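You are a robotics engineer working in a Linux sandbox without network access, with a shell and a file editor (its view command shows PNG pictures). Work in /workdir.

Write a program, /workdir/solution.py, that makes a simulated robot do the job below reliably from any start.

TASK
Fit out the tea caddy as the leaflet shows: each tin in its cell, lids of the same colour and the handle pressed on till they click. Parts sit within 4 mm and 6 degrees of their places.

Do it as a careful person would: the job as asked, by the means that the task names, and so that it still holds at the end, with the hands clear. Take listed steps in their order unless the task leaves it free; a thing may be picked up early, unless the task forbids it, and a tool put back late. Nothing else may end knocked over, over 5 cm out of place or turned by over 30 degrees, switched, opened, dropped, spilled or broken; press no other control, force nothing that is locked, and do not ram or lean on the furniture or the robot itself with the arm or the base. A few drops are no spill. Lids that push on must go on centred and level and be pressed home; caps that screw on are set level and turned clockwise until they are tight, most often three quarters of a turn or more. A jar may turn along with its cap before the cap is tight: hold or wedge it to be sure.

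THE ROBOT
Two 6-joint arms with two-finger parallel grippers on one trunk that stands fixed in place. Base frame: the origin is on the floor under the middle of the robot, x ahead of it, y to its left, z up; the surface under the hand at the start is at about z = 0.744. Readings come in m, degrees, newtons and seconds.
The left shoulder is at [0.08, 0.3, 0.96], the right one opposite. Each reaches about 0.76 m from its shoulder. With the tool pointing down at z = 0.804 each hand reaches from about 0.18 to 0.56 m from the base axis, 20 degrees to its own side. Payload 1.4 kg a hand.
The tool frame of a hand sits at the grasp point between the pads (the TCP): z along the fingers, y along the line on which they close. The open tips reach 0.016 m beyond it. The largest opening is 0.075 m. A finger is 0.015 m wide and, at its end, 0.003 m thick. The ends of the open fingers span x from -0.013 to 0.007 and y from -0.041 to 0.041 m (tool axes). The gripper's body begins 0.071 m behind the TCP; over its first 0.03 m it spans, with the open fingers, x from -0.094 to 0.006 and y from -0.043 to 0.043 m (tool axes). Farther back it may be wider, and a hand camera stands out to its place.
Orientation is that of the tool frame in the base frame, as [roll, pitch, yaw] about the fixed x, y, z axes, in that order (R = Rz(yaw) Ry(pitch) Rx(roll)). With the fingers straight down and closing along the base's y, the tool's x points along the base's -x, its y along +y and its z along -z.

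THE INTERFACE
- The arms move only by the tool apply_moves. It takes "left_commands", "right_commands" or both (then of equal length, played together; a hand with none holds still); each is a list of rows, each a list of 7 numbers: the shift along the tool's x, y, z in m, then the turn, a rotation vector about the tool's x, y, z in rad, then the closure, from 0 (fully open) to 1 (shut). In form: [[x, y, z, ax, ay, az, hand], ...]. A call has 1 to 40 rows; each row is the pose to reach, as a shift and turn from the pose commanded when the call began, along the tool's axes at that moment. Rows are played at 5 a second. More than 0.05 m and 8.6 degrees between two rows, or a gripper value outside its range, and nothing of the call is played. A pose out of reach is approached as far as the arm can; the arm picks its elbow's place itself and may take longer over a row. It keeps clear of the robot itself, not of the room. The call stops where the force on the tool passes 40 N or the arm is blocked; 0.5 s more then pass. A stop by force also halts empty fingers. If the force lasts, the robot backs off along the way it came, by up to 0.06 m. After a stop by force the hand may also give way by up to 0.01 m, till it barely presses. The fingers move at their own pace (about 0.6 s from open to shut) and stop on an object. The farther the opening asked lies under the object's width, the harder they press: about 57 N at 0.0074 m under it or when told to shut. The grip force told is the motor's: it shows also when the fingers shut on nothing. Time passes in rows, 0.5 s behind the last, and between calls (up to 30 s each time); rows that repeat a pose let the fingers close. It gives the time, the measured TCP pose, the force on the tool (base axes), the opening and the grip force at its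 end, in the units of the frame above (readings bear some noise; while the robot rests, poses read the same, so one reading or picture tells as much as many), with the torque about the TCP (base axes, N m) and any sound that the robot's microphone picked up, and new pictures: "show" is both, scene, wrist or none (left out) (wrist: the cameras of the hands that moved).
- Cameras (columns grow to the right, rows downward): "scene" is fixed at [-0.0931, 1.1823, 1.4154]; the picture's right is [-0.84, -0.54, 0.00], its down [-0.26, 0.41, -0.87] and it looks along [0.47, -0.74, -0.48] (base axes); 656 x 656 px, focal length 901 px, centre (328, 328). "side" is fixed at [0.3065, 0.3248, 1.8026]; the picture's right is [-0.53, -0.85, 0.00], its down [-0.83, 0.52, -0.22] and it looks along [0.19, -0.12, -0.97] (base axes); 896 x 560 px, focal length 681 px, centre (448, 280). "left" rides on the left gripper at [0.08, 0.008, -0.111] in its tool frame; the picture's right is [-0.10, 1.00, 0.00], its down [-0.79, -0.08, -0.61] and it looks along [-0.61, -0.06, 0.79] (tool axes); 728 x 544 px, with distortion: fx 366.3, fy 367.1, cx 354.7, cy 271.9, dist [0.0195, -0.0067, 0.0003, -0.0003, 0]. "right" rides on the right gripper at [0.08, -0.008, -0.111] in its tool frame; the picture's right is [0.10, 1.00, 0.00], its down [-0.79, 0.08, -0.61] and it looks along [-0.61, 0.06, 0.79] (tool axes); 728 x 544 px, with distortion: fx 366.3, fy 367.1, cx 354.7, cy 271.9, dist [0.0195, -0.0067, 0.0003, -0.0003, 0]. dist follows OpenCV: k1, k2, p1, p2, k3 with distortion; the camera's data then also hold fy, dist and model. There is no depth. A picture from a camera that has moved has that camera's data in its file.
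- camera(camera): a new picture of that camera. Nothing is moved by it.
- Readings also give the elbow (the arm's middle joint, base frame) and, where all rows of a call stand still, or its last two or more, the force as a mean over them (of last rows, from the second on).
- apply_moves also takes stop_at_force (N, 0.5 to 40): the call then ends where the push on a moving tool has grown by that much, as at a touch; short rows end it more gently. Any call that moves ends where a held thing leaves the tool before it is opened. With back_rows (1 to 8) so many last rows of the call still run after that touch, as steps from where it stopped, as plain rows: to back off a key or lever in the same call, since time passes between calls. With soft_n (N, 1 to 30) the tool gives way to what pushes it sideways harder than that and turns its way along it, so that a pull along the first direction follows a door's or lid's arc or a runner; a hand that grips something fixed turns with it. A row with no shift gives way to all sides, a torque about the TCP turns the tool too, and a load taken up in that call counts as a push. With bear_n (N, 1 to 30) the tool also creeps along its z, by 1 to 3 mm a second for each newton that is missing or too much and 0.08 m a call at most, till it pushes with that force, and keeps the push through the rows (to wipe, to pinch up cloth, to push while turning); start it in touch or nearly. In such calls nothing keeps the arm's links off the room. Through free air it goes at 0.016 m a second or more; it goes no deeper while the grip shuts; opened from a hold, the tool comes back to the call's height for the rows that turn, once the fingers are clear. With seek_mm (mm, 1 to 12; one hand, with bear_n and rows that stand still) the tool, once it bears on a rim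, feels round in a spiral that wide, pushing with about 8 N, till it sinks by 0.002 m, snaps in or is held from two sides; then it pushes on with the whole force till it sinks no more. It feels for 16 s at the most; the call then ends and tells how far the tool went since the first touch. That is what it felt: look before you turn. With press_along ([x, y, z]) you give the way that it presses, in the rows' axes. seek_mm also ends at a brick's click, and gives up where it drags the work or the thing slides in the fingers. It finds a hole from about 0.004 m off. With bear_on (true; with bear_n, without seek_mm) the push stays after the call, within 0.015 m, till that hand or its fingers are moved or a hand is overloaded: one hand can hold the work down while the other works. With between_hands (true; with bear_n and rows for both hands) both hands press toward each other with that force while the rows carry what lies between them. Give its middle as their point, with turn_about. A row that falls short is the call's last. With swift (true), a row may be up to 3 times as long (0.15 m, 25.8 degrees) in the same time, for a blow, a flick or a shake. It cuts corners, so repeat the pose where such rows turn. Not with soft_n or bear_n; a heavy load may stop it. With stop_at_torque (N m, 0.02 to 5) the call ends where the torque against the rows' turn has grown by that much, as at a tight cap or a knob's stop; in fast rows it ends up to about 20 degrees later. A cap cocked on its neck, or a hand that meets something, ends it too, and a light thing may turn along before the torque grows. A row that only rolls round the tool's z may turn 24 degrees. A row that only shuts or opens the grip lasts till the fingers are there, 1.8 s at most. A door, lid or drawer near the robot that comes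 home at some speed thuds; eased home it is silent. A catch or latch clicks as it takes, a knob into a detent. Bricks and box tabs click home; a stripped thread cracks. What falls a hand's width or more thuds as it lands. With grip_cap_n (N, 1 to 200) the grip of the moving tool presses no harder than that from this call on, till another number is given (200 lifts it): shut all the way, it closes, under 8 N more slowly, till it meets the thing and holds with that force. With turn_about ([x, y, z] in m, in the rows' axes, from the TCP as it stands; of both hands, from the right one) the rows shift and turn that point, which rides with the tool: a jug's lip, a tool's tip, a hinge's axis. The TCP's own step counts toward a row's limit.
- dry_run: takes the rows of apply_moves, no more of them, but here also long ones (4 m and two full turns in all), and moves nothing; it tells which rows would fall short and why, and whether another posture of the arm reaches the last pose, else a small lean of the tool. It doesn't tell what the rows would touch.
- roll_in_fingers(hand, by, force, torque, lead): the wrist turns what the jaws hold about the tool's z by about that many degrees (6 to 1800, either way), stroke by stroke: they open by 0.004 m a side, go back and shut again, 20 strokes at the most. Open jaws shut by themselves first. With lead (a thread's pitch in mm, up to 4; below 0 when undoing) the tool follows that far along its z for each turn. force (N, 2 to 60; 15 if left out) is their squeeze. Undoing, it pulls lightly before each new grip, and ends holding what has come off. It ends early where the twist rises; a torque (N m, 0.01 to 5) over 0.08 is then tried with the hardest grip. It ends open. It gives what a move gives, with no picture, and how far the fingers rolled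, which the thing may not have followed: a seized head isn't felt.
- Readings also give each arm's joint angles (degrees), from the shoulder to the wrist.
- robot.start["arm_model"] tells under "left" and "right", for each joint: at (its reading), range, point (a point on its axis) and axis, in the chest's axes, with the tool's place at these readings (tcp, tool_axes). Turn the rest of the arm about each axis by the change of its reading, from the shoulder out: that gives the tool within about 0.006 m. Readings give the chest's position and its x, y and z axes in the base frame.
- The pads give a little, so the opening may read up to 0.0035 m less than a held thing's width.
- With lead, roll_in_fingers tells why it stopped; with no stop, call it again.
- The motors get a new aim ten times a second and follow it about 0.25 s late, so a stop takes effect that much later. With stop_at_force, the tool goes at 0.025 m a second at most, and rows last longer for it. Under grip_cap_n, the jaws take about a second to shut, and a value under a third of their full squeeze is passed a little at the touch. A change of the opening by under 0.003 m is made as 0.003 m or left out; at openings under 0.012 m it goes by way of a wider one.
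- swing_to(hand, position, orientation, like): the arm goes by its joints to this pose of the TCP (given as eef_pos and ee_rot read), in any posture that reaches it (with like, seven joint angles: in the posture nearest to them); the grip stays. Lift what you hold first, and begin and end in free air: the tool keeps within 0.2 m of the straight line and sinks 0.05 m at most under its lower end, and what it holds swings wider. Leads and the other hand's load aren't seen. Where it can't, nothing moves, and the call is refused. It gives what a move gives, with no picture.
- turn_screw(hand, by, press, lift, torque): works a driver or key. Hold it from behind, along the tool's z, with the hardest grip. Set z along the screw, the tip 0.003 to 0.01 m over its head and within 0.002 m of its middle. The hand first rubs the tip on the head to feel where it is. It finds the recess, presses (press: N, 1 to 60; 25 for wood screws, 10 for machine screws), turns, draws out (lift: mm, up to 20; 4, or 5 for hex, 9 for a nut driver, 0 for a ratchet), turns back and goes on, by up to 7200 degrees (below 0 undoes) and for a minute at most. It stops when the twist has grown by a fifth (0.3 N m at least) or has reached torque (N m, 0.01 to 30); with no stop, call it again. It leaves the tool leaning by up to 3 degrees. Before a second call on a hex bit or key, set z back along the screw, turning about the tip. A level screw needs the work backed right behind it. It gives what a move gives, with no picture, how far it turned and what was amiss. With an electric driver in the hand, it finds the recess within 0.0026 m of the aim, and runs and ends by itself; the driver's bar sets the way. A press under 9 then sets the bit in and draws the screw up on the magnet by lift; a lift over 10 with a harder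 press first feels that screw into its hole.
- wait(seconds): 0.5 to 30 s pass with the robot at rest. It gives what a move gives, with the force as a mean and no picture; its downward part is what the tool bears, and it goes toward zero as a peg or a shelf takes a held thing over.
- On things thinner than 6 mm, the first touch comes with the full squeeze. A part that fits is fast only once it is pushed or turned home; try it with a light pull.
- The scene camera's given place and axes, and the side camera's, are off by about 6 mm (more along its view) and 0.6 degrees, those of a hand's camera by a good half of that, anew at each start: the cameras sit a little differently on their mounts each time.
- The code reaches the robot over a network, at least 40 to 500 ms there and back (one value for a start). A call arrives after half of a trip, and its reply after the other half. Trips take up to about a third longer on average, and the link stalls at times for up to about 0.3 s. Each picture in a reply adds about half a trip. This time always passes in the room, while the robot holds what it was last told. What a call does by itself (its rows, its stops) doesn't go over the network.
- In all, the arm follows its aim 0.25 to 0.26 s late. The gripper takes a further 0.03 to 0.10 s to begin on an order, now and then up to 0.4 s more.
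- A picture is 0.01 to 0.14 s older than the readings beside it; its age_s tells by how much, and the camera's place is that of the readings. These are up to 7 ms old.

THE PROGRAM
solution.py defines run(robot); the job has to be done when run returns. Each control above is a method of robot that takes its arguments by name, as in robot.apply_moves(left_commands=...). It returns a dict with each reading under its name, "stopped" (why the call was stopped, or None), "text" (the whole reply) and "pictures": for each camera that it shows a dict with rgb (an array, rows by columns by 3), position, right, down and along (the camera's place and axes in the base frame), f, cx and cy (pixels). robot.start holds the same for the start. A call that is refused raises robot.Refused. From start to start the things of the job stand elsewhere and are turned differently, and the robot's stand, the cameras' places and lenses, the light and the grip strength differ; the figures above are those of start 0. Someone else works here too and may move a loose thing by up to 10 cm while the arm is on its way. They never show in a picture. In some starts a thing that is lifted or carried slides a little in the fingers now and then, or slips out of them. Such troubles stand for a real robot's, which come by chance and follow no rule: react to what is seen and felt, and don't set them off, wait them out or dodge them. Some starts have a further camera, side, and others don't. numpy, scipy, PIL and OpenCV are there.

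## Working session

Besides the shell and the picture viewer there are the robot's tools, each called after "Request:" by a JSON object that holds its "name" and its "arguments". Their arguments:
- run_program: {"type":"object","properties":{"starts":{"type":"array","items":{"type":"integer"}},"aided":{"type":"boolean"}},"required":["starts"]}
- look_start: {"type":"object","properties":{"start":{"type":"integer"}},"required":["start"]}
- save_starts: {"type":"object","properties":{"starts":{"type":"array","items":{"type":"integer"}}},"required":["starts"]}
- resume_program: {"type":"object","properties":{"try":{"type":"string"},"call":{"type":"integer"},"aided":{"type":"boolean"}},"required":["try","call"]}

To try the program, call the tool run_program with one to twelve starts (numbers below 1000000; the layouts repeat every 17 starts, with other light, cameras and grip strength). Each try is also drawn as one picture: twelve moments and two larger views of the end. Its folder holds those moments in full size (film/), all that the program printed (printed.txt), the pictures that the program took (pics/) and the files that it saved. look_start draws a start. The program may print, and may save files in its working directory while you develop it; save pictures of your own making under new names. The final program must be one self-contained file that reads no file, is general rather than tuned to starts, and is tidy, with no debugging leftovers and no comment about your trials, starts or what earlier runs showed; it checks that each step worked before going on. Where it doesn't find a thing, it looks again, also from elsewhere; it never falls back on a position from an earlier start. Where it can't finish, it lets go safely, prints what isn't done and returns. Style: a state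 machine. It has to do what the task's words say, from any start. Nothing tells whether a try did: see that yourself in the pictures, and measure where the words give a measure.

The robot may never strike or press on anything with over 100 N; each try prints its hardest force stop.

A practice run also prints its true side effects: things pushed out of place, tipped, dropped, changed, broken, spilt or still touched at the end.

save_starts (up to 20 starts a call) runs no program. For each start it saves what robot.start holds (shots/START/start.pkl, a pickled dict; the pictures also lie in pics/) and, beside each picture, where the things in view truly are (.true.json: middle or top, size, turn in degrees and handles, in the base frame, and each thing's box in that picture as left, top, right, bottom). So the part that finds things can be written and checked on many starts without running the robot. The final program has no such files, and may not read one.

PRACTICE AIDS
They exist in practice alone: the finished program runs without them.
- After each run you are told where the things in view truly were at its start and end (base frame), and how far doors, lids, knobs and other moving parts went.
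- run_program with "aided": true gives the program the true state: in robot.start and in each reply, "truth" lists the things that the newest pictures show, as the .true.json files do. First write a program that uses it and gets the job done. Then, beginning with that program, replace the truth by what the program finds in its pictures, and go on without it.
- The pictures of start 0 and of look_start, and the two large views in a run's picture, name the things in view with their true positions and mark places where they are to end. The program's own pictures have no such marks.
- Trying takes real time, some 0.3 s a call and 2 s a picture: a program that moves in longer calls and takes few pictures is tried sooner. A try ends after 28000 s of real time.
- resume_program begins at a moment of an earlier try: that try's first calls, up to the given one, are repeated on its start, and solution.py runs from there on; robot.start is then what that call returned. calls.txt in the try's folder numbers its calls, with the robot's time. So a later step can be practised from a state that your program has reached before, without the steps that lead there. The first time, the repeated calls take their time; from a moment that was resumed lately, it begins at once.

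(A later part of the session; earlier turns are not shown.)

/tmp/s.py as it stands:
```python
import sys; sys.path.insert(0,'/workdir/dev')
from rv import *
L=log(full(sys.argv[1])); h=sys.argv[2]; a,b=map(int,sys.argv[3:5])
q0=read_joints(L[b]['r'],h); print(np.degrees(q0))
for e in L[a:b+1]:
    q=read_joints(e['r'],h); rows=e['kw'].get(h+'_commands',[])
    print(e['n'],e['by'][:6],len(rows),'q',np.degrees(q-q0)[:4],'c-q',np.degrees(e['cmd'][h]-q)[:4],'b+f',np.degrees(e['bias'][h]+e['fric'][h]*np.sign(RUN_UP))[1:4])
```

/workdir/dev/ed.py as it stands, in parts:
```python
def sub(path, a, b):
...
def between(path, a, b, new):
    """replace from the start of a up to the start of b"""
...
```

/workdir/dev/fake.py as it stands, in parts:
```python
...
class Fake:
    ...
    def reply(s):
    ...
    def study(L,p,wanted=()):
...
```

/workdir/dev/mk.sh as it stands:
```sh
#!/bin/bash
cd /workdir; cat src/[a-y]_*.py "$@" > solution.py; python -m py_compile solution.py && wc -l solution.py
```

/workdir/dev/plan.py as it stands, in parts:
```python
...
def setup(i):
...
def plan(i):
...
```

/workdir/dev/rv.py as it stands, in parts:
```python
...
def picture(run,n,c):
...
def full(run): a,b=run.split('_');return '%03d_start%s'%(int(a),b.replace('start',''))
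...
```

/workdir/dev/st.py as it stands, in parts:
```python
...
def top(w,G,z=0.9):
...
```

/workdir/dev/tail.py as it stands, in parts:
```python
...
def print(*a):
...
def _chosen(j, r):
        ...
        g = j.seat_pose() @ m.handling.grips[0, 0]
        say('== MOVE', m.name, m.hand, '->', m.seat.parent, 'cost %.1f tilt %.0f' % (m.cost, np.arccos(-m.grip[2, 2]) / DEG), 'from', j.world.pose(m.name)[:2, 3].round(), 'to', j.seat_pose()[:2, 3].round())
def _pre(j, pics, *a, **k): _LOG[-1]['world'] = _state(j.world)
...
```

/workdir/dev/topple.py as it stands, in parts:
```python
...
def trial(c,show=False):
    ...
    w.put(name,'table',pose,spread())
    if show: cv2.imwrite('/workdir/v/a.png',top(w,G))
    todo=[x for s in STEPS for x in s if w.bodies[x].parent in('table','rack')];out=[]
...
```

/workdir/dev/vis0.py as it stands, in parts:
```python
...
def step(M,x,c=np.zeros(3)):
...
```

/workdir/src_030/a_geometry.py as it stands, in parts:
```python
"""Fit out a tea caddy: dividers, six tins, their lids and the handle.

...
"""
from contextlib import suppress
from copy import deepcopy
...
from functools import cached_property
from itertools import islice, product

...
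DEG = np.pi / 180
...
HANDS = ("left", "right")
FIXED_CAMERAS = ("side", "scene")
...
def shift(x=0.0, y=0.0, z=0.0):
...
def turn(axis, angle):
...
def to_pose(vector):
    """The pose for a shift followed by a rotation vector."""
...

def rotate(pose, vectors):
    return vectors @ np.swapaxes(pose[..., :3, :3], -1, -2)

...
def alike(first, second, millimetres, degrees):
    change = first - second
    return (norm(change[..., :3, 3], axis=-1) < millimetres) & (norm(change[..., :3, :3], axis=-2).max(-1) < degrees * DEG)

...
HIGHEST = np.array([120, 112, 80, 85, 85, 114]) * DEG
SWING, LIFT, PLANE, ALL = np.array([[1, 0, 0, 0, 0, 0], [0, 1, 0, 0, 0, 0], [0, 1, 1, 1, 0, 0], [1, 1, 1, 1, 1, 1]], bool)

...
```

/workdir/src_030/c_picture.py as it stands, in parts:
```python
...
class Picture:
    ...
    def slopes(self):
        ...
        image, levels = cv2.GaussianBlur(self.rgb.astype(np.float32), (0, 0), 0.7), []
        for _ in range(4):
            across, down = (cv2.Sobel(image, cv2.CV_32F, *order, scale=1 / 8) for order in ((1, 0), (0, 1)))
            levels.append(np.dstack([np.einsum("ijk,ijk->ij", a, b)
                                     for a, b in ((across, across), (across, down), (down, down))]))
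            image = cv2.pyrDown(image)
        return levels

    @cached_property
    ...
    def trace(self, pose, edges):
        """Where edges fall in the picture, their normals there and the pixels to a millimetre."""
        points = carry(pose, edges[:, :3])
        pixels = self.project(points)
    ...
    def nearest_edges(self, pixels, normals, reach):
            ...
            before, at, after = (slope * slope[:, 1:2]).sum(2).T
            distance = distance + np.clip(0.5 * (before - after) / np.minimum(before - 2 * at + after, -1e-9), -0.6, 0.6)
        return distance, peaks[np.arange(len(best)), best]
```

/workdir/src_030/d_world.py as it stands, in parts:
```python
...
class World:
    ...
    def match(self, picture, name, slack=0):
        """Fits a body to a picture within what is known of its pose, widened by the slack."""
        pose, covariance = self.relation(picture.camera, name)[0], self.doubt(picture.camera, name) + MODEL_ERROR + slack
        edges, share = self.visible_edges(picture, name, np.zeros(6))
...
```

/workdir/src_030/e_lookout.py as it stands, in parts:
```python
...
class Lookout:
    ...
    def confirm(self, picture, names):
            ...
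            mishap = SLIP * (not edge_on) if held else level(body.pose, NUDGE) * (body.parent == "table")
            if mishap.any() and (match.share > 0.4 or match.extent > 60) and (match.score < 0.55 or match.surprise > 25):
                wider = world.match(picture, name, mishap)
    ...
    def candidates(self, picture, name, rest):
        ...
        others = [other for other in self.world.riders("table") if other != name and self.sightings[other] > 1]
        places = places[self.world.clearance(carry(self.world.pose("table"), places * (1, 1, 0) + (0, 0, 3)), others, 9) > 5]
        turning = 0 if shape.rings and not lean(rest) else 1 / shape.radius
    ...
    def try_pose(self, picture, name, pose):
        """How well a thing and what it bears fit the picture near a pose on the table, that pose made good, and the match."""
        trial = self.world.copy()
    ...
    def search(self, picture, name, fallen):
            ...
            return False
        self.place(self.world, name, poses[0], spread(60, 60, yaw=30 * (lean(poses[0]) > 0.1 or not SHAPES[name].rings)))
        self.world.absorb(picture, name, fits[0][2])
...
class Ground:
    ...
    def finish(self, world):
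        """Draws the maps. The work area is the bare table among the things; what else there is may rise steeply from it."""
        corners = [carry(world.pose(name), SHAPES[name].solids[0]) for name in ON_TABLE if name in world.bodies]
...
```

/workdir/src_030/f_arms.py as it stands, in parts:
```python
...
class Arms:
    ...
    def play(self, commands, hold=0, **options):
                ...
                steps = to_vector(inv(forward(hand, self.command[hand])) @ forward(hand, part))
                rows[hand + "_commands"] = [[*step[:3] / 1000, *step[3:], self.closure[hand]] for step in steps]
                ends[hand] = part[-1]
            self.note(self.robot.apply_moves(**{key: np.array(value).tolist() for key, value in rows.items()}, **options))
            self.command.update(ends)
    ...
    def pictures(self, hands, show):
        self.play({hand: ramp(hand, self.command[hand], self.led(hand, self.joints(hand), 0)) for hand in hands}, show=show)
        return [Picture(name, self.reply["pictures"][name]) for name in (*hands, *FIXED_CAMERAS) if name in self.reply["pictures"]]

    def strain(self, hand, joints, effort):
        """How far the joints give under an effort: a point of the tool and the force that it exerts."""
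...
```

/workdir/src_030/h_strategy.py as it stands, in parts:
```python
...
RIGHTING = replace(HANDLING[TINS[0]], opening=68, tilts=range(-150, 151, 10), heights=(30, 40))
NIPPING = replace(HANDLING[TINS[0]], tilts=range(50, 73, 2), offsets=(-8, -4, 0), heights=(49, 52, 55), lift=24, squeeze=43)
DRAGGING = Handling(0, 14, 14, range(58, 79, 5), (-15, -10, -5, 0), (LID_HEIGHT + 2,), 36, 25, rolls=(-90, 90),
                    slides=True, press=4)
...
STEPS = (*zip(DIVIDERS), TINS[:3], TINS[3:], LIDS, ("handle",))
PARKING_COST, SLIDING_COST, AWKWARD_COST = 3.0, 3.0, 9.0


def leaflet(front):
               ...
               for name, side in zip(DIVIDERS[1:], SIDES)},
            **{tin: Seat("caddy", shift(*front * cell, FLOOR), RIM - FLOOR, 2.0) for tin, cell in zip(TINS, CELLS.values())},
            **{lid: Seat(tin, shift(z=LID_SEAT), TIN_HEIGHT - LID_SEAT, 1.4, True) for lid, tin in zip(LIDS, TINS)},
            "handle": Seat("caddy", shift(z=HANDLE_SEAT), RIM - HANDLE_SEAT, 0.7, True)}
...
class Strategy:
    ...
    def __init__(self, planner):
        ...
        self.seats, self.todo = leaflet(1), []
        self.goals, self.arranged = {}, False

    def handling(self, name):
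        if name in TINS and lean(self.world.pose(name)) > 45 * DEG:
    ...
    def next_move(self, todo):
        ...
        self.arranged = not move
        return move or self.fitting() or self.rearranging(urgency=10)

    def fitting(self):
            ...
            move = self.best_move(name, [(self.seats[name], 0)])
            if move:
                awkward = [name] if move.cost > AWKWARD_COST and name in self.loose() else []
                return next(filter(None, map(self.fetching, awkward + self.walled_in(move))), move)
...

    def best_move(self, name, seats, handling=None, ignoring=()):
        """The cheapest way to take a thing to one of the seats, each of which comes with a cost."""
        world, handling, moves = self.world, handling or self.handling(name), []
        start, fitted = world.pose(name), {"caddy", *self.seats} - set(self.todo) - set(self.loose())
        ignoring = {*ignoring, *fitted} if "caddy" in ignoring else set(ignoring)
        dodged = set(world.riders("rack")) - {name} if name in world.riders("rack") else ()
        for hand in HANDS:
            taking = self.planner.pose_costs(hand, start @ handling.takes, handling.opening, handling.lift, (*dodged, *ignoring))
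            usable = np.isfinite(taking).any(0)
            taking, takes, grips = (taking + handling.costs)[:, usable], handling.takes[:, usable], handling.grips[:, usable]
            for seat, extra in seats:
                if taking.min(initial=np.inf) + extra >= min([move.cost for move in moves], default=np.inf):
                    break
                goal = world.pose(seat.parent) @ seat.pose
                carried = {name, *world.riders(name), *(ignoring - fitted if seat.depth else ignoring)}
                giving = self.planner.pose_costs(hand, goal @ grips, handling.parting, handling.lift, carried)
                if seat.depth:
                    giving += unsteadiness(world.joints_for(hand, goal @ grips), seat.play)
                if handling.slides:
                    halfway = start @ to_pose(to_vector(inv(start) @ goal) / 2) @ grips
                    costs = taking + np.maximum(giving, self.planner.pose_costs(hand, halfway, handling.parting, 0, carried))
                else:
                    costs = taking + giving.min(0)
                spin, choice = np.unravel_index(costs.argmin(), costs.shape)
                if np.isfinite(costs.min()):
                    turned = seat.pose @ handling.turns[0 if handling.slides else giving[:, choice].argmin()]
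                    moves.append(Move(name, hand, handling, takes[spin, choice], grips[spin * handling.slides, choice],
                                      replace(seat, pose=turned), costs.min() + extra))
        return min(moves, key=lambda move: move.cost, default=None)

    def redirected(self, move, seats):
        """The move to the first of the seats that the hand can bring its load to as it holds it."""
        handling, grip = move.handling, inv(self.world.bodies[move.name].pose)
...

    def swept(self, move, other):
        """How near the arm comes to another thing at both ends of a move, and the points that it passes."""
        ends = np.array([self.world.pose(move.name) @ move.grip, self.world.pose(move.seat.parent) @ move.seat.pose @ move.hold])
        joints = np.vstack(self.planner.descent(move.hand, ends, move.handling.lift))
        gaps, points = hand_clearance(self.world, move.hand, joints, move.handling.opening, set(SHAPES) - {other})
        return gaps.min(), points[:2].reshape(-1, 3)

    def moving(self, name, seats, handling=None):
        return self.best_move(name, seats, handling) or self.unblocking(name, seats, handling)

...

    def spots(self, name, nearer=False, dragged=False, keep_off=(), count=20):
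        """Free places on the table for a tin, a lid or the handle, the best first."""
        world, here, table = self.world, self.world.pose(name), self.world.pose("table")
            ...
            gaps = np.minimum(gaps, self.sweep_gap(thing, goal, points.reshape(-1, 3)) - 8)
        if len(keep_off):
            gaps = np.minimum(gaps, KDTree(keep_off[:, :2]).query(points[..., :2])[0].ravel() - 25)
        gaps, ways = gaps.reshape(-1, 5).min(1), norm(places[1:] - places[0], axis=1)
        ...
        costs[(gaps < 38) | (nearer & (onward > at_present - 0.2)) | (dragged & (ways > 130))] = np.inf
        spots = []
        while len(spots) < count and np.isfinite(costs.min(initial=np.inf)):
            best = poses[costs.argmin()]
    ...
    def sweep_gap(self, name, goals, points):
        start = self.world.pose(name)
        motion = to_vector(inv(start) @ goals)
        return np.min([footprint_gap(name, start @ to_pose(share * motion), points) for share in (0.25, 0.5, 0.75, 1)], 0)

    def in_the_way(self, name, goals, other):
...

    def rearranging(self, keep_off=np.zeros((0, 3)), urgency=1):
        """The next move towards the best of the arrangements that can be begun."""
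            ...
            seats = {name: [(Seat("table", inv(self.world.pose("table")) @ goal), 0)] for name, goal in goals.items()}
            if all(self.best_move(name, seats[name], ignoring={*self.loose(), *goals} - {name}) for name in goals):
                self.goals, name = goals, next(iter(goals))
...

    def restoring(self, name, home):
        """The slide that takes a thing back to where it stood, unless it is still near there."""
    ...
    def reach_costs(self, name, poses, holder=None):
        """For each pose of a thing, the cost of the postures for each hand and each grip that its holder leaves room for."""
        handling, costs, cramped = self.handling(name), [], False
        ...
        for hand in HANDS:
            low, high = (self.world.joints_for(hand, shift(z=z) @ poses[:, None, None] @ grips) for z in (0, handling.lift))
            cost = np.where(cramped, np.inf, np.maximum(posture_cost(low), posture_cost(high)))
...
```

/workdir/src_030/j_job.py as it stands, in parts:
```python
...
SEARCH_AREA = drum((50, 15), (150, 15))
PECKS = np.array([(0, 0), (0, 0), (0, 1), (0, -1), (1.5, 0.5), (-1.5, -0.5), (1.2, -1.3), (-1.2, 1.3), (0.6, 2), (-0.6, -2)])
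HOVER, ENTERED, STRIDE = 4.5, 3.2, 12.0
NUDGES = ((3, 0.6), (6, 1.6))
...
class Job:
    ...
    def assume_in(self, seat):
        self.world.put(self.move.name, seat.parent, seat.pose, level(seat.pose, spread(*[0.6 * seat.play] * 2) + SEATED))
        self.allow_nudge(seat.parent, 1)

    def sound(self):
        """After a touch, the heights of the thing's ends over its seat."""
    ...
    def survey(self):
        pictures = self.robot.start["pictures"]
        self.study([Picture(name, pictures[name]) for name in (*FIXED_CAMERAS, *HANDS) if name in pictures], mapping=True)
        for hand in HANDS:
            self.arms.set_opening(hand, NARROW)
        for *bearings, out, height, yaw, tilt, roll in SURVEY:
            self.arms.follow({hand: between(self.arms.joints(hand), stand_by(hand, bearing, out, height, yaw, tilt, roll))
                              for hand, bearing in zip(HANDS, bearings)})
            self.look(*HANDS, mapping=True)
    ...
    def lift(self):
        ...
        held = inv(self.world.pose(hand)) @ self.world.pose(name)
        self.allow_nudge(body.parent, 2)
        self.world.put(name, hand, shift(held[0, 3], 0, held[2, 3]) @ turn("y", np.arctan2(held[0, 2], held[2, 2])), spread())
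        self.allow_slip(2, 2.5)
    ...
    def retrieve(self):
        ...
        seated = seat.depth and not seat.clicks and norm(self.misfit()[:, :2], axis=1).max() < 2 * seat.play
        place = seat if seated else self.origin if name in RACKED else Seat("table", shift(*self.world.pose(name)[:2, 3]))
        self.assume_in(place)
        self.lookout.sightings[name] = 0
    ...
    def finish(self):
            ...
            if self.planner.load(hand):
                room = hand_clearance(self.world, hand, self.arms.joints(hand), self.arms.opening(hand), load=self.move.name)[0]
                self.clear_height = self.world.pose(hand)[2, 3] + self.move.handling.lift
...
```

```bash
cd /workdir/dev && export OMP_NUM_THREADS=1 && python - <<'E'
from ed import *
between(A,'"""Fit out a tea caddy','from contextlib','''"""Fit out a tea caddy: three dividers, six tins, their lids and the handle, in the leaflet's order.

Lookout finds the things in the pictures by colour and fits their edges. World, a Kalman filter,
keeps their poses and learns the arms' and cameras' errors from the same fits. Strategy picks the
next move, Planner finds free postures and paths for it, and Arms drives the soft joints. Job, at
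the end of the file, is the state machine that carries out and checks each move:

    SURVEY > CHOOSE > REACH > GRIP > LIFT > CARRY > ENTER > LOWER > PRESS > RELEASE > CHECK > CHOOSE ... > FINISH

SLIDE brings the caddy, the rack or a far lid nearer, and SEARCH looks for what hasn't been seen.
A setback leads to RECOVER, and from there to RETRY with the part in hand, or to RETRIEVE without it.

Lengths are in millimetres, angles in radians unless named otherwise, poses are 4 x 4 matrices.
"""
''')
sub(A,'''    change = first - second
    return (norm(change[..., :3, 3], axis=-1) < millimetres) & (norm(change[..., :3, :3], axis=-2).max(-1) < degrees * DEG)''',
'''    changes = norm((first - second)[..., :3, :], axis=-2)
    return (changes[..., 3] < millimetres) & (changes[..., :3].max(-1) < degrees * DEG)''')
sub(A,'SWING, LIFT, PLANE, ALL = np.array([[1, 0, 0, 0, 0, 0], [0, 1, 0, 0, 0, 0], [0, 1, 1, 1, 0, 0], [1, 1, 1, 1, 1, 1]], bool)',
'SWING, LIFT, PLANE, ALL = (np.isin(range(6), joints) for joints in (0, 1, (1, 2, 3), range(6)))')
sub(C,'''            distance = distance + np.clip(0.5 * (before - after) / np.minimum(before - 2 * at + after, -1e-9), -0.6, 0.6)''',
'''            distance += np.clip(0.5 * (before - after) / np.minimum(before - 2 * at + after, -1e-9), -0.6, 0.6)''')
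sub(D,'''        pose, covariance = self.relation(picture.camera, name)[0], self.doubt(picture.camera, name) + MODEL_ERROR + slack''',
'''        pose = self.relation(picture.camera, name)[0]
        covariance = self.doubt(picture.camera, name) + MODEL_ERROR + slack''')
sub(E,'''            if mishap.any() and (match.share > 0.4 or match.extent > 60) and (match.score < 0.55 or match.surprise > 25):''',
'''            in_view = match.share > 0.4 or match.extent > 60
            if mishap.any() and in_view and (match.score < 0.55 or match.surprise > 25):''')
sub(E,'''        places = places[self.world.clearance(carry(self.world.pose("table"), places * (1, 1, 0) + (0, 0, 3)), others, 9) > 5]''',
'''        on_table = carry(self.world.pose("table"), places * (1, 1, 0) + (0, 0, 3))
        places = places[self.world.clearance(on_table, others, 9) > 5]''')
sub(E,'"""How well a thing and what it bears fit the picture near a pose on the table, that pose made good, and the match."""',
'"""How well a thing and what it bears fit the picture near a pose, that pose made good, and the match."""')
sub(E,'''        self.place(self.world, name, poses[0], spread(60, 60, yaw=30 * (lean(poses[0]) > 0.1 or not SHAPES[name].rings)))''',
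'''        has_heading = lean(poses[0]) > 0.1 or not SHAPES[name].rings
        self.place(self.world, name, poses[0], spread(60, 60, yaw=30 * has_heading))''')
sub(E,'"""Draws the maps. The work area is the bare table among the things; what else there is may rise steeply from it."""',
'"""Draws the maps. The work area is the bare table among the things; all else may rise steeply from it."""')
sub(F,'''                rows[hand + "_commands"] = [[*step[:3] / 1000, *step[3:], self.closure[hand]] for step in steps]''',
'''                closures = np.full(len(steps), self.closure[hand])
                rows[hand + "_commands"] = np.c_[steps[:, :3] / 1000, steps[:, 3:], closures].tolist()''')
sub(F,'**{key: np.array(value).tolist() for key, value in rows.items()}, **options','**rows, **options')
between(F,'        self.play({hand: ramp(hand, self.command[hand], self.led(','    def strain(','''        at_ease = {hand: self.led(hand, self.joints(hand), 0) for hand in hands}
        self.play({hand: ramp(hand, self.command[hand], at_ease[hand]) for hand in hands}, show=show)
        taken = self.reply["pictures"]
        return [Picture(name, taken[name]) for name in (*hands, *FIXED_CAMERAS) if name in taken]

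''')
sub(H,'heights=(49, 52, 55), lift=24, squeeze=43)','heights=(49, 52, 55),\n                  lift=24, squeeze=43)')
sub(H,'RIM - FLOOR, 2.0) for tin, cell','RIM - FLOOR, 2.0)\n               for tin, cell')
sub(H,'''        ends = np.array([self.world.pose(move.name) @ move.grip, self.world.pose(move.seat.parent) @ move.seat.pose @ move.hold])''',
'''        ends = np.array([self.world.pose(move.name) @ move.grip,
                         self.world.pose(move.seat.parent) @ move.seat.pose @ move.hold])''')
sub(H,'''points) for share in (0.25, 0.5, 0.75, 1)], 0)''','''points)
                       for share in (0.25, 0.5, 0.75, 1)], 0)''')
sub(H,'"""For each pose of a thing, the cost of the postures for each hand and each grip that its holder leaves room for."""',
'"""For each pose of a thing, the postures\' cost for each hand and grip that its holder leaves room for."""')
sub(H,'''@ grips) for z in (0, handling.lift))''','''@ grips)
                         for z in (0, handling.lift))''')
sub(J,'(-1.5, -0.5), (1.2, -1.3)','(-1.5, -0.5),\n                  (1.2, -1.3)')
sub(J,'''        self.world.put(self.move.name, seat.parent, seat.pose, level(seat.pose, spread(*[0.6 * seat.play] * 2) + SEATED))''',
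'''        doubt = spread(0.6 * seat.play, 0.6 * seat.play) + SEATED
        self.world.put(self.move.name, seat.parent, seat.pose, level(seat.pose, doubt))''')
sub(J,'''        pictures = self.robot.start["pictures"]
        self.study([Picture(name, pictures[name]) for name in (*FIXED_CAMERAS, *HANDS) if name in pictures], mapping=True)''',
'''        taken = self.robot.start["pictures"]
        self.study([Picture(name, taken[name]) for name in (*FIXED_CAMERAS, *HANDS) if name in taken], mapping=True)''')
sub(J,'''        for *bearings, out, height, yaw, tilt, roll in SURVEY:
            self.arms.follow({hand: between(self.arms.joints(hand), stand_by(hand, bearing, out, height, yaw, tilt, roll))
                              for hand, bearing in zip(HANDS, bearings)})''','''        for left_bearing, right_bearing, *posture in SURVEY:
            self.arms.follow({hand: between(self.arms.joints(hand), stand_by(hand, bearing, *posture))
                              for hand, bearing in zip(HANDS, (left_bearing, right_bearing))})''')
sub(J,'''        self.allow_nudge(body.parent, 2)
        self.world.put(name, hand, shift(held[0, 3], 0, held[2, 3]) @ turn("y", np.arctan2(held[0, 2], held[2, 2])), spread())''',
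'''        centred = shift(held[0, 3], 0, held[2, 3]) @ turn("y", np.arctan2(held[0, 2], held[2, 2]))
        self.allow_nudge(body.parent, 2)
        self.world.put(name, hand, centred, spread())''')
sub(J,'''            for _ in range(4):
                if not self.arms.settle(hand, self.over_seat(seat.depth, (peck + drift) * seat.play), seat.play / 2, HOVER):
                    break
                self.check_grip()
                self.allow_slip(0.3, 0.4)
                self.look(*self.watching)
''','''            self.hover((peck + drift) * seat.play)
''')
sub(J,'''    def sound(self):''','''    def hover(self, offset):
        """Steers the thing by sight to just over the mouth of its seat."""
        seat = self.move.seat
        for _ in range(4):
            if not self.arms.settle(self.move.hand, self.over_seat(seat.depth, offset), seat.play / 2, HOVER):
                return
            self.check_grip()
            self.allow_slip(0.3, 0.4)
            self.look(*self.watching)

    def sound(self):''')
sub(J,'''        place = seat if seated else self.origin if name in RACKED else Seat("table", shift(*self.world.pose(name)[:2, 3]))
        self.assume_in(place)''','''        below = Seat("table", shift(*self.world.pose(name)[:2, 3]))
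        self.assume_in(seat if seated else self.origin if name in RACKED else below)''')
sub(J,'''                room = hand_clearance(self.world, hand, self.arms.joints(hand), self.arms.opening(hand), load=self.move.name)[0]''',
'''                room = hand_clearance(self.world, hand, *self.world.stance[hand], load=self.move.name)[0]''')
between(H,'    def best_move(self','    def redirected(','''    def best_move(self, name, seats, handling=None, ignoring=()):
        """The cheapest way to take a thing to one of the seats, each of which comes with a cost."""
        world, pose_costs, handling, moves = self.world, self.planner.pose_costs, handling or self.handling(name), []
        start, fitted = world.pose(name), {"caddy", *self.seats} - {*self.todo, *self.loose()}
        ignoring = {*ignoring, *fitted} if "caddy" in ignoring else set(ignoring)
        dodged = set(world.riders("rack")) - {name} if name in world.riders("rack") else set()
        for hand in HANDS:
            taking = pose_costs(hand, start @ handling.takes, handling.opening, handling.lift, dodged | ignoring)
            usable = np.isfinite(taking).any(0)
            taking = (taking + handling.costs)[:, usable]
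            takes, grips = handling.takes[:, usable], handling.grips[:, usable]
            for seat, extra in seats:
                if taking.min(initial=np.inf) + extra >= min([move.cost for move in moves], default=np.inf):
                    break
                goal = world.pose(seat.parent) @ seat.pose
                gone = {name, *world.riders(name), *(ignoring - fitted if seat.depth else ignoring)}
                giving = pose_costs(hand, goal @ grips, handling.parting, handling.lift, gone)
                if seat.depth:
                    giving += unsteadiness(world.joints_for(hand, goal @ grips), seat.play)
                if handling.slides:
                    halfway = start @ to_pose(to_vector(inv(start) @ goal) / 2) @ grips
                    costs = taking + np.maximum(giving, pose_costs(hand, halfway, handling.parting, 0, gone))
                else:
                    costs = taking + giving.min(0)
                spin, choice = np.unravel_index(costs.argmin(), costs.shape)
                if np.isfinite(costs.min()):
                    turned = seat.pose @ handling.turns[0 if handling.slides else giving[:, choice].argmin()]
                    moves.append(Move(name, hand, handling, takes[spin, choice], grips[spin * handling.slides, choice],
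                                      replace(seat, pose=turned), costs.min() + extra))
        return min(moves, key=lambda move: move.cost, default=None)

''')
E
cd ..; awk 'length>120 {print FILENAME":"FNR":"$0}' src/*.py; dev/mk.sh dev/tail.py && timeout 500 python dev/fake.py 33 | tail -2; timeout 400 python dev/plan.py 12 28 14 15 30 29 2 1
```

```text
2347 solution.py
[277 588] == MOVE yellow lid right -> yellow tin cost 7.7 tilt 44 from [ 665. -110.] to [500.  67.]
[353 751] PRINT The caddy is fitted out.
12 42s [bL r1 d134] [oL r1 d58] [rack r25 d130] lD:l50(6)............... [rack r25 d130]
28 17s [caddy l10 d57] lD:r45(5)...............
14 134s [bT l26 d89] [bL l29 d259] [pT l10 d140] [rL l1 d35] [pT l32 d321] [pT r2 d259] [bL l19 d253] [bL r1 d61] [gT l20 d318] [gT l20 d281] [gT l4 d328] [caddy l50 d261]............. oL:r49(7)..
15 14s .............. [handle l45 d391]..
30 38s [caddy l10 d57] [yL r1 d429] [rack r20 d150].............. [oL~ r58 d116] [oL~ r58 d81] [handle r10 d341] [rack r0 d20].. [rack r20 d170]
29 16s [caddy l0 d63]................
2 36s [oT l10 d139] [caddy r40 d146] [bL r1 d241] [oL r19 d205] [yL r34 d64] [rack r50 d220]................ [rack r50 d220]
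1 21s [caddy l0 d28]... gT:l68(6)............
```

```bash
cd /workdir && export OMP_NUM_THREADS=1 && python dev/sm.py 25 | grep -E "^(14|28|15):"; cat > /tmp/t.py <<'E'
import sys; sys.path.insert(0,'/workdir/dev')
from st import *
import plan
np.set_printoptions(precision=0,suppress=True)
w,G=plan.setup(14);S=plan.Strategy(plan.Planner(w,G));todo=[n for s in STEPS for n in s];ims=[]
om=plan.Strategy.moving
def mv(self,name,seats,handling=None):
    m=om(self,name,seats,handling)
    print('   moving',name,len(seats),{k:v[:2,3] for k,v in self.goals.items()},m and m.name);return m
plan.Strategy.moving=mv
for k in range(12):
    if k in(0,3,7,11): ims.append(top(w,G,0.6))
    m=S.next_move(todo);print(m.name,w.pose(m.name)[:2,3],m.seat.pose[:2,3]);w.put(m.name,m.seat.parent,m.seat.pose,spread())
cv2.imwrite('/workdir/v/a.png',np.vstack([np.hstack(ims[:2]),np.hstack(ims[2:])]))
E
python /tmp/t.py | cut -c1-130
```

```text
14: [blL]@8 [blT]@25 [puT]@44 [reT]@63 [reL]@80 [reL]@100 [grT]@119 [ca]@137 loD@167/2 fiD@221 seD@252 yeT@287 reT@316 grT@344 puT@376 orT@405 blT@437 yeL@465 reL@486 grL@509 puL@535 blL@557 [ha]@588 orL@614 ha@642 end 687
15: loD@8 fiD@47 seD@82 grT@111 reT@140 yeT@167 blT@192 orT@222 puT@249 grL@274 blL@293!REA:free_path blL@295 reL@324 orL@344 yeL@367 puL@389 ha@408 end 441
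28: [ca]@8 [ra]@26 loD@41 fiD@70 seD@103 grT@135 reT@162 yeT@190 blT@213 orT@236 puT@262 grL@287 reL@311 yeL@332 blL@359 orL@381 puL@404 ha@427 end 464
   moving blue tin 20 {'caddy': array([525.,  28.])} blue tin
blue tin [598. 205.] [550. 280.]
   moving blue lid 20 {'caddy': array([525.,  28.])} blue lid
blue lid [544. -47.] [420. 180.]
   moving purple tin 20 {'caddy': array([525.,  28.])} purple tin
purple tin [527.  83.] [500. 220.]
   moving caddy 1 {'caddy': array([525.,  28.])} None
   moving red lid 20 {'caddy': array([525.,  68.])} red lid
red lid [434.  91.] [400. 100.]
   moving caddy 1 {'caddy': array([505.,  28.])} None
   moving caddy 1 {'caddy': array([525.,  68.])} purple tin
purple tin [500. 220.] [ 470. -100.]
   moving caddy 1 {'caddy': array([505.,  48.])} None
   moving purple tin 20 {'caddy': array([505.,   8.])} purple tin
purple tin [ 470. -100.] [ 350. -330.]
   moving caddy 1 {'caddy': array([505.,  28.])} None
   moving caddy 1 {'caddy': array([505.,  68.])} None
   moving caddy 1 {'caddy': array([545.,  28.])} None
   moving caddy 1 {'caddy': array([545.,  68.])} None
   moving blue lid 20 {'caddy': array([505., 108.])} blue lid
blue lid [420. 180.] [460. -70.]
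   moving caddy 1 {'caddy': array([505.,  68.])} None
   moving blue lid 20 {'caddy': array([505.,  28.])} blue lid
blue lid [460. -70.] [ 470. -130.]
   moving caddy 1 {'caddy': array([505.,  28.])} None
   moving caddy 1 {'caddy': array([505.,  68.])} None
   moving caddy 1 {'caddy': array([505., 108.])} green tin
green tin [443. 258.] [450. -60.]
   moving green tin 20 {'caddy': array([505.,  28.])} green tin
green tin [450. -60.] [430. 220.]
   moving caddy 1 {'caddy': array([505.,  28.])} None
   moving caddy 1 {'caddy': array([505.,  68.])} green tin
green tin [430. 220.] [ 360. -100.]
   moving caddy 1 {'caddy': array([505.,  28.])} caddy
caddy [725. 168.] [505.  28.]
```

View /workdir/v/a.png

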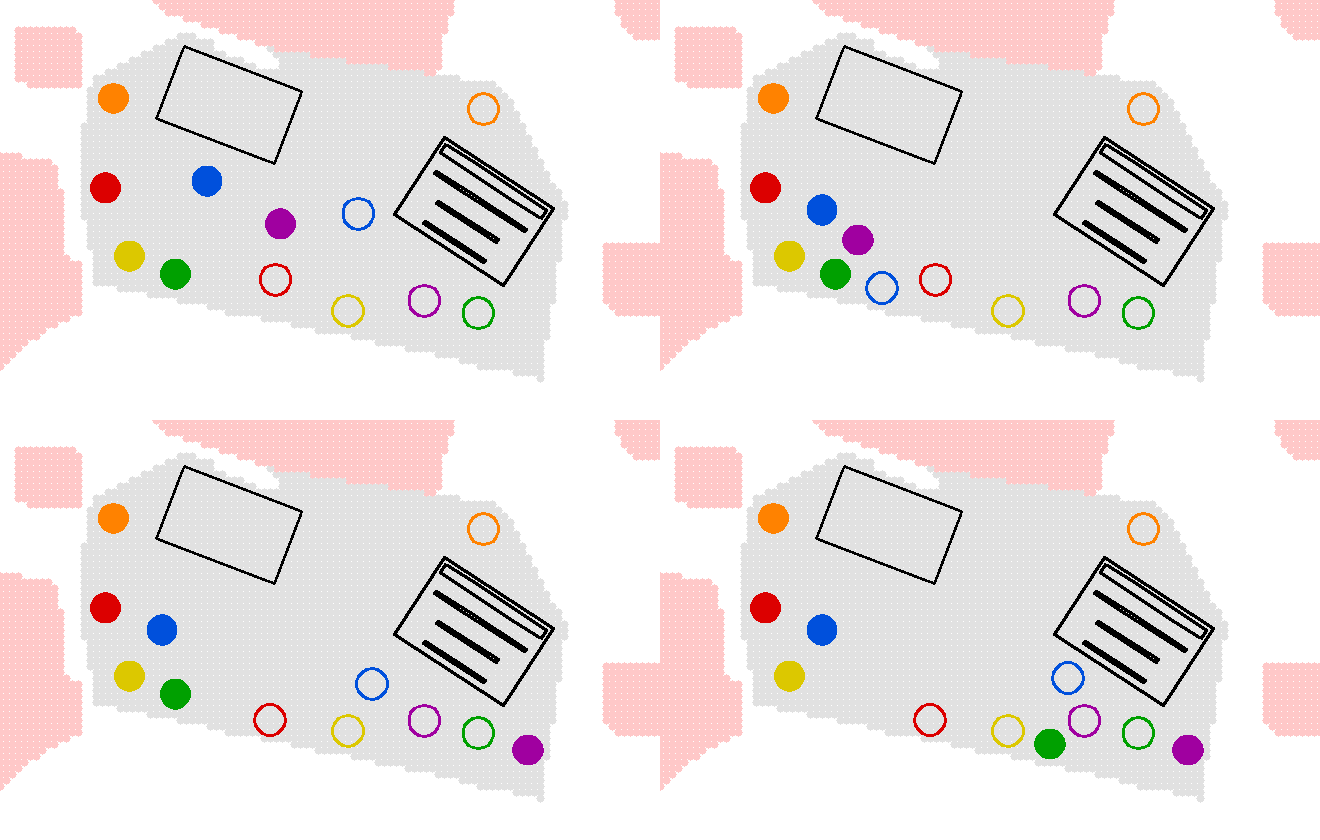

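```bash
cd /workdir/dev && export OMP_NUM_THREADS=1 && python - <<'E'
from ed import *
sub(H,'keep_off=(), count=20):','keep_off=NO_POINTS, count=20):')
sub(H,'''        if len(keep_off):
            gaps = np.minimum(gaps, KDTree(keep_off[:, :2]).query(points[..., :2])[0].ravel() - 25)''',
'''        low = keep_off[keep_off[:, 2] < table[2, 3] + SHAPES[name].high[2] + 15]
        gaps = np.minimum(gaps, KDTree(low[:, :2]).query(points[..., :2])[0].ravel() - 10)''')
sub(H,'keep_off=np.zeros((0, 3)), urgency=1','keep_off=NO_POINTS, urgency=1')
sub(H,'PARKING_COST, SLIDING_COST, AWKWARD_COST = 3.0, 3.0, 9.0\n','PARKING_COST, SLIDING_COST, AWKWARD_COST = 3.0, 3.0, 9.0\nNO_POINTS = np.zeros((0, 3))\n')
between(H,'            if all(self.best_move(name, seats[name], ignoring','            if move:\n                break','''            slides = [self.best_move(name, seats[name], ignoring={*self.loose(), *goals} - {name}) for name in goals]
            if all(slides):
                self.goals, name = goals, slides[0].name
                clearing = [other for other in self.loose() if self.in_the_way(name, goals[name], other)]
                passed = self.swept(slides[0], name)[1]
                move = next(filter(None, (self.moving(each, seats.get(each) or self.spots(each, keep_off=passed))
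                                          for each in clearing or [name])), None)
''')
E
cd ..; timeout 570 python dev/plan.py 14 31 48 65 82 2 70 36 0 3 4 5 22 6 23 7 8 42 9 43 10 27
```

```text
14 494s [bT l26 d82] [bL l29 d259] [pT l32 d220] [rL l1 d205] [bT l2 d40] [bL l1 d133] [gT l20 d318] [gT l20 d310] [gT l20 d310] [gT l20 d310] [gT l20 d310] [gT l20 d310] [gT l20 d310] [gT l20 d310] [gT l20 d310] [gT l20 d310] [gT l20 d310] [gT l20 d310] [gT l20 d310] [gT l20 d310] [gT l20 d310] [gT l20 d310] [gT l20 d310] [gT l20 d310] [gT l20 d310] [gT l20 d310] [gT l20 d310] [gT l20 d310] [gT l20 d310] [gT l20 d310] [gT l20 d310] [gT l20 d310] [gT l20 d310] [gT l20 d310] [gT l20 d310] [gT l20 d310] [gT l20 d310] [gT l20 d310] [gT l20 d310] [gT l20 d310] [gT l20 d310] [gT l20 d310] [gT l20 d310] [gT l20 d310] [gT l20 d310]
31 104s [bT l26 d82] [bL r19 d199] [pT l10 d208] [rL l1 d73] [pT l2 d110] [bT l2 d40] [gT l26 d328] [caddy l50 d242] lD:r26(6)............ oL:r49(7)..
48 98s [bT l26 d82] [bL r19 d199] [pT l10 d208] [rL l1 d73] [pT l2 d110] [bT l2 d40] [gT l26 d328] [caddy l50 d242] lD:r31(6)............ oL:r49(7)..
65 98s [bT l26 d82] [bL r19 d199] [pT l10 d208] [rL l1 d73] [pT l2 d110] [bT l2 d40] [gT l26 d328] [caddy l50 d242] lD:r31(6)............ oL:r49(7)..
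82 89s [bT l26 d82] [bL r19 d199] [pT l10 d208] [rL l1 d73] [pT l2 d110] [bT l2 d40] [gT l26 d328] [caddy l50 d242] lD:r26(6)............ oL:r49(7)..
2 32s [oT l10 d139] [caddy r40 d146] [bL r1 d241] [oL r19 d205] [yL r34 d64] [rack r50 d220]................ [rack r50 d220]
70 32s [oT l26 d145] [caddy r0 d161] [bL r19 d333] [oL r24 d203] [yL r24 d59] [rack r55 d220]................ [rack r45 d190]
36 45s [oL r1 d174] [yL l6 d177] [rack r40 d160]................ [rack r40 d160]
0 29s [bL r1 d164] [gL r1 d80] [rack r30 d130]................ [rack r35 d130]
3 21s [pL l1 d81] [caddy l30 d190] [rack r15 d30]................
4 41s [oL r1 d310] [yL r1 d152] [rack r35 d220]................ [rack r35 d220]
5 43s [pL l1 d184] [caddy l30 d141] [bL r1 d255] [gL r24 d115] [yL r34 d334] [rack r40 d220]..... [rT^ l68 d237]......... [yL~ l63 d130].. [rack r40 d220]
```

```bash
cd /workdir/dev && export OMP_NUM_THREADS=1 && python - <<'E'
from ed import *
between(H,'    def rearranging(self','    def restoring(','''    def rearranging(self, keep_off=NO_POINTS, urgency=1):
        """The next move towards the best of the arrangements that can be begun."""
        move = next(filter(None, map(self.towards, islice(self.arrangements(keep_off, urgency), 8))), None)
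        self.goals = {}
        return move

    def towards(self, goals):
        """The first slide to these goals, or a move that clears its way. The caddy may go in two stages."""
        seats = {name: [(Seat("table", inv(self.world.pose("table")) @ goal), 0)] for name, goal in goals.items()}
        slides = [self.best_move(name, seats[name], ignoring={*self.loose(), *goals} - {name}) for name in goals]
        if not all(slides):
            return None
        self.goals, name = goals, slides[0].name
        clearing = [other for other in self.loose() if self.in_the_way(name, goals[name], other)]
        if clearing:
            passed = self.swept(slides[0], name)[1]
            return next(filter(None, (self.moving(each, self.spots(each, keep_off=passed)) for each in clearing)), None)
        halfway = part_way(self.world.bodies[name].pose, slides[0].seat.pose, 0.5)
        if name == "caddy" and not alike(halfway, slides[0].seat.pose, 60, 20):
            seats[name].append((Seat("table", halfway), AWKWARD_COST))
        return self.moving(name, seats[name])

''')
sub(A,'''def rotate(pose, vectors):''','''def part_way(start, end, share):
    return start @ to_pose(share * to_vector(inv(start) @ end))


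def rotate(pose, vectors):''')
sub(H,'halfway = start @ to_pose(to_vector(inv(start) @ goal) / 2) @ grips','halfway = part_way(start, goal, 0.5) @ grips')
sub(H,'''        start = self.world.pose(name)
        motion = to_vector(inv(start) @ goals)
        return np.min([footprint_gap(name, start @ to_pose(share * motion), points)''','''        return np.min([footprint_gap(name, part_way(self.world.pose(name), goals, share), points)''')
sub(H,'''        self.goals, self.arranged = {}, False
''','''        self.goals, self.arranged = {}, False
        self.visited = {name: [] for name in SHAPES}
''')
sub(H,'''        return move or self.fitting() or self.rearranging(urgency=10)
''','''        move = move or self.fitting() or self.rearranging(urgency=10)
        if move:
            self.visited[move.name].append(self.world.pose(move.name))
        return move
''')
sub(H,'''        spots = []
        while len(spots)''','''        costs[sum(alike(former, poses, 35, 180) for former in self.visited[name]) > 1] = np.inf
        spots = []
        while len(spots)''')
sub(H,'"""Free places on the table for a tin, a lid or the handle, the best first."""','"""Free places on the table for a tin, a lid or the handle, the best first; none where it has been twice."""')
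E
cd ..; timeout 570 python dev/plan.py 14 31 22 6 23 7 8 42 9 43 10 27 13 30 16 69
```

```text
14 138s [bT l26 d82] [bL l29 d259] [pT l32 d220] [rL l1 d205] [bT l2 d40] [bL l1 d133] [gT l20 d318] [gT l20 d310] [gT l20 d310] [gT l20 d292] [gT l26 d443] [caddy l50 d261]............. oL:r49(7)..
31 85s [bT l26 d82] [bL r19 d199] [pT l10 d208] [rL l1 d73] [bT l2 d179] [gT l26 d358] [caddy l50 d251] lD:r31(5)............ oL:r49(7)..
22 41s [caddy l10 d40] [gL r1 d174] [yL r1 d134] [rack r20 d140]................ [rack r20 d140]
6 49s [gL l1 d216] [caddy r20 d102] [yL r1 d166] [rack r15 d80].............. [bL~ r58 d49] [bL~ r58 d22] [bL~ r58 d22] [handle r6 d469] [rack r0 d20] bL:r49(6). [rack r10 d100]
23 28s [caddy r10 d40] [rack r15 d20].............. [rack r10 d30] bL:r49(6). [rack r0 d50]
7 34s [oL r1 d169] [rack r15 d110] [bT l20 d80] lD:l40(7)..... [pL l4 d266] [rL~ l63 d89].......... [rack r15 d110]
8 19s [caddy l20 d45] [rack r15 d60]................ [rack r10 d60]
42 10s ................
9 26s [gL r1 d150] [caddy l10 d72] [rack r15 d80]................ [rack r15 d80]
43 15s [caddy l0 d45]................
10 25s [gL r1 d115] [pT l2 d122] [caddy l30 d122].............. [handle r25 d452] [bL~ r58 d129]..
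27 12s [caddy l20 d28]................
13 35s [caddy l10 d57] [yL r1 d115] [rack r15 d100].............. [oL~ r58 d14] [handle r3 d416] [oL~ r58 d102].. [rack r10 d100]
30 37s [caddy l10 d57] [yL r1 d429] [rack r20 d150].............. [oL~ r58 d116] [oL~ r58 d81] [handle r10 d341] [rack r0 d20].. [rack r20 d170]
16 17s [pL l1 d126] [caddy r20 d122]................
69 13s ................
```

```bash
cd /workdir && export OMP_NUM_THREADS=1 && cat > /tmp/t.py <<'E'
import sys; sys.path.insert(0,'/workdir/dev')
from st import *
import plan
np.set_printoptions(precision=0,suppress=True)
w,G=plan.setup(14);S=plan.Strategy(plan.Planner(w,G));todo=[n for s in STEPS for n in s];ims=[]
ow=plan.Strategy.swept
def sw(self,move,other):
    r=ow(self,move,other);f=sys._getframe(1)
    if f.f_code.co_name=='towards' or 'points = ' in open(f.f_code.co_filename).read().split('\n')[f.f_lineno-1]:
        print('      ',f.f_code.co_name,move.name,move.hand,'grip',move.grip[:2,3],'tilt %.0f'%(np.arccos(-move.grip[2,2])/DEG),'to',move.seat.pose[:2,3],'%.0f'%(heading(move.seat.pose)/DEG),other,'%.0f'%r[0],f.f_locals.get('others'))
    return r
plan.Strategy.swept=sw
for k in range(9):
    if k in(3,5,6,8): ims.append(top(w,G,0.6))
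    m=S.next_move(todo);print(m.name,w.pose(m.name)[:2,3],m.seat.pose[:2,3]);w.put(m.name,m.seat.parent,m.seat.pose,spread())
cv2.imwrite('/workdir/v/a.png',np.vstack([np.hstack(ims[:2]),np.hstack(ims[2:])]))
E
python /tmp/t.py | cut -c1-150
```

```text
       towards caddy left grip [-96. -36.] tilt 50 to [525.  28.] -99 caddy 1 None
blue tin [598. 205.] [530. 250.]
       towards caddy left grip [-96. -36.] tilt 50 to [525.  28.] -99 caddy 1 None
blue lid [544. -47.] [420. 180.]
       towards caddy left grip [-96. -36.] tilt 50 to [525.  28.] -99 caddy 1 None
purple tin [527.  83.] [ 470. -130.]
       towards caddy left grip [-96. -36.] tilt 50 to [505.  68.] -99 caddy 1 None
red lid [434.  91.] [ 360. -100.]
       towards caddy left grip [-96. -36.] tilt 50 to [505. 108.] -87 caddy 1 None
blue tin [530. 250.] [530. 290.]
       towards caddy left grip [-96. -36.] tilt 50 to [505. 108.] -87 caddy 1 None
blue lid [420. 180.] [390.  50.]
       unblocking caddy left grip [-96. -36.] tilt 50 to [505. 108.] -87 green tin -3 ['green tin']
green tin [443. 258.] [450. -60.]
       towards caddy left grip [-96. -36.] tilt 50 to [505.  28.] -99 caddy 1 None
green tin [450. -60.] [450. 250.]
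       unblocking caddy left grip [-96. -36.] tilt 50 to [505. 108.] -87 green tin -7 ['green tin']
green tin [450. 250.] [450. -60.]
```

```bash
cd /workdir/dev && export OMP_NUM_THREADS=1 && python - <<'E'
from ed import *
between(H,'    def swept(self','    def moving(','''    def swept(self, move, other):
        """How near the arm comes to another thing where a move is low, and the points that it passes there."""
        world, shares = self.world, np.linspace(0, 1, 5 if move.handling.slides else 2)[:, None]
        start, goal = world.pose(move.name) @ move.grip, world.pose(move.seat.parent) @ move.seat.pose @ move.hold
        joints = np.array(self.planner.descent(move.hand, part_way(start, goal, shares), move.handling.lift))
        gaps, points = hand_clearance(world, move.hand, joints, move.handling.opening, set(SHAPES) - {other})
        return gaps.min(), points[0].reshape(-1, 3)

''')
between(H,'    def rearranging(self','    def towards(','''    def rearranging(self, keep_off=NO_POINTS, urgency=1):
        """The next move towards the arrangement that was begun, or else towards the best that can be."""
        candidates = chain(self.begun, islice(self.arrangements(keep_off, urgency), 8))
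        move = next(filter(None, map(self.towards, candidates)), None)
        self.begun, self.goals = [self.goals] if move and move.name not in self.goals else [], {}
        return move

''')
sub(H,'self.goals, self.arranged = {}, False','self.goals, self.begun, self.arranged = {}, [], False')
sub(A,'from itertools import islice, product','from itertools import chain, islice, product')
E
cd ..; timeout 570 python dev/plan.py 14 31 2 70 36 0 3 4 5 6 7 10 12 13
```

```text
14 18s [bT l26 d265] [bL r19 d111] [pT l10 d248] [gT l26 d460] [caddy l50 d244]............. oL:r49(7)..
31 19s [bT l26 d260] [bL r19 d199] [pT l10 d222] [gT l2 d26] [caddy l50 d244]............. oL:r49(7)..
2 17s [oT l10 d139] [caddy r40 d146] [bL r1 d241] [oL r19 d205] [yL r34 d64] [rack r50 d220]................ [rack r50 d220]
70 18s [oT l26 d145] [caddy r0 d161] [bL r19 d333] [oL r24 d203] [yL r24 d59] [rack r55 d220]................ [rack r45 d190]
36 25s [oL r1 d174] [yL l6 d177] [rack r40 d160]................ [rack r40 d160]
0 17s [bL r1 d164] [gL r1 d80] [rack r30 d130]................ [rack r35 d130]
3 13s [pL l1 d83] [caddy l30 d190] [rack r15 d30]................
4 21s [oL r1 d310] [yL r1 d152] [rack r35 d220]................ [rack r35 d220]
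5 21s [pL l1 d184] [caddy l30 d141] [bL r1 d255] [gL r24 d115] [yL r34 d334] [rack r40 d220]..... [rT^ l68 d237]......... [yL~ l63 d130].. [rack r40 d220]
6 29s [gL l1 d216] [caddy r20 d102] [yL r1 d166] [rack r15 d80].............. [bL~ r58 d49] [bL~ r58 d22] [bL~ r58 d22] [handle r6 d469] [rack r0 d20] bL:r49(6). [rack r10 d100]
7 24s [oL r1 d169] [rack r15 d110] [bT l20 d80] lD:l40(7)..... [pL l4 d266] [caddy r30 d171].......... [rack r15 d110]
10 14s [gL r1 d115] [pT l2 d122] [caddy l30 d122].............. [handle r25 d452] [bL~ r58 d129]..
12 21s [bL r1 d134] [oL r1 d58] [rack r25 d130] lD:l50(6)............... [rack r25 d130]
13 28s [caddy l10 d57] [yL r1 d115] [rack r15 d100].............. [oL~ r58 d14] [handle r3 d416] [oL~ r58 d102].. [rack r10 d100]
```

```bash
cd /workdir/dev && export OMP_NUM_THREADS=1 && python - <<'E'
from ed import *
between(H,'        if clearing:\n            passed','    def restoring(','''        if not clearing:
            return self.moving(name, seats[name])
        passed = self.swept(slides[0], name)[1]
        return next(filter(None, (self.moving(each, self.spots(each, keep_off=passed)) for each in clearing)), None)

''')
sub(H,' The caddy may go in two stages.','')
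sub(H,'''            self.visited[move.name].append(self.world.pose(move.name))
''','''            self.visited[move.name].append(self.world.pose(move.name))
            self.begun = [] if move.seat.depth else self.begun
''')
E
cd ..; timeout 400 python dev/plan.py 14 31 48 65 82 1 69 22 23 8 9 27 30 16 15 28; dev/mk.sh dev/tail.py && timeout 170 python dev/fake.py 33 | tail -1
```

```text
14 18s [bT l26 d265] [bL r19 d111] [pT l10 d248] [gT l26 d460] [caddy l50 d244]............. oL:r49(7)..
31 19s [bT l26 d260] [bL r19 d199] [pT l10 d222] [gT l2 d26] [caddy l50 d244]............. oL:r49(7)..
48 17s [bT l26 d260] [bL r19 d199] [pT l10 d222] [gT l2 d26] [caddy l50 d244]............. oL:r49(7)..
65 17s [bT l26 d260] [bL r19 d199] [pT l10 d222] [gT l2 d26] [caddy l50 d244]............. oL:r49(7)..
82 18s [bT l26 d260] [bL r19 d199] [pT l10 d222] [gT l2 d26] [caddy l50 d244]............. oL:r49(7)..
1 18s [caddy l0 d28]... gT:l68(6)............
69 13s ................
22 23s [caddy l10 d40] [gL r1 d174] [yL r1 d134] [rack r20 d140]................ [rack r20 d140]
23 25s [caddy r10 d40] [rack r15 d20].............. [rack r10 d30] bL:r49(6). [rack r0 d50]
8 18s [caddy l20 d45] [rack r15 d60]................ [rack r10 d60]
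9 18s [gL r1 d150] [caddy l10 d72] [rack r15 d80]................ [rack r15 d80]
27 11s [caddy l20 d28]................
30 29s [caddy l10 d57] [yL r1 d429] [rack r20 d150].............. [oL~ r58 d116] [oL~ r58 d81] [handle r10 d341] [rack r0 d20].. [rack r20 d170]
16 12s [pL l1 d126] [caddy r20 d122]................
15 14s .............. [handle l45 d391]..
28 14s [caddy l10 d57] lD:r45(5)...............
2361 solution.py
[353 751] PRINT The caddy is fitted out.
```

```bash
cd /workdir && export OMP_NUM_THREADS=1 && rm -rf src_031 && cp -r src src_031 && cat > dev/jit.py <<'E'
"""planner on jittered stands, one loose thing shifted"""
import sys,traceback; sys.path.insert(0,'/workdir/dev')
import plan
from plan import *
V=[0,1,69,2,36,70,3,4,5,22,6,23,7,8,42,9,43,10,27,28,12,29,13,30,14,15,16]
base=plan.setup
def setup(k):
    rng=np.random.default_rng(k);w,G=base(V[k%len(V)])
    T=shift(450,0)@shift(rng.uniform(-30,12),rng.uniform(-30,30))@turn('z',rng.uniform(-3,3)*DEG)@shift(-450,0)
    for n in w.riders('table'): w.bodies[n].pose=T@w.bodies[n].pose
    src=carry(inv(T),np.c_[G.cells,0*G.views]);G.views,G.votes=(G.at(x.reshape(G.SIZE),src) for x in (G.views,G.votes));G.finish(w)
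    n=rng.choice([x for x in TINS+LIDS if x in w.bodies])
    for _ in range(100):
        p=shift(*unit(rng.normal(size=2))*rng.uniform(40,100))@w.bodies[n].pose;f=feet(n,w.pose('table')@p)
        if w.clearance(f,[o for o in w.riders('table') if o!=n],60).min()>40 and G.room(f).min()>20 and min(norm((p[:3,3]-SHOULDER[h])[:2]) for h in HANDS)<680: w.bodies[n].pose=p;break
    return w,G
plan.setup=setup
def go(k):
    try: return '%d:'%V[k%len(V)]+plan.plan(k) if False else 'v%d '%V[k%len(V)]+sys.modules['plan'].plan(k)
    except Exception: return 'v%d %d FAIL crash '%(V[k%len(V)],k)+traceback.format_exc()[-400:]
if __name__=='__main__':
    from multiprocessing import Pool
    with Pool(int(os.environ.get('NP',2))) as p:
        for r in p.imap(go,[int(a) for a in sys.argv[1:]]): print(r,flush=True)
E
sed -i 's/^import plan$/import plan as PL/; s/^base=plan.setup/base=PL.setup/; s/^plan.setup=setup/PL.setup=setup/; s/return .%d:.%V\[k%len(V)\]+plan.plan(k) if False else /return /' dev/jit.py
timeout 100 python dev/jit.py 0 1; (NP=1 nohup nice python dev/jit.py $(seq 2 160) > /tmp/jit.txt 2>&1 &)
```

```text
v0 0 17s [bL r1 d156] [gL r1 d76] [rack r30 d130]................ [rack r30 d130]
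v1 1 22s [caddy l0 d28]..... FAIL-gT..........
```

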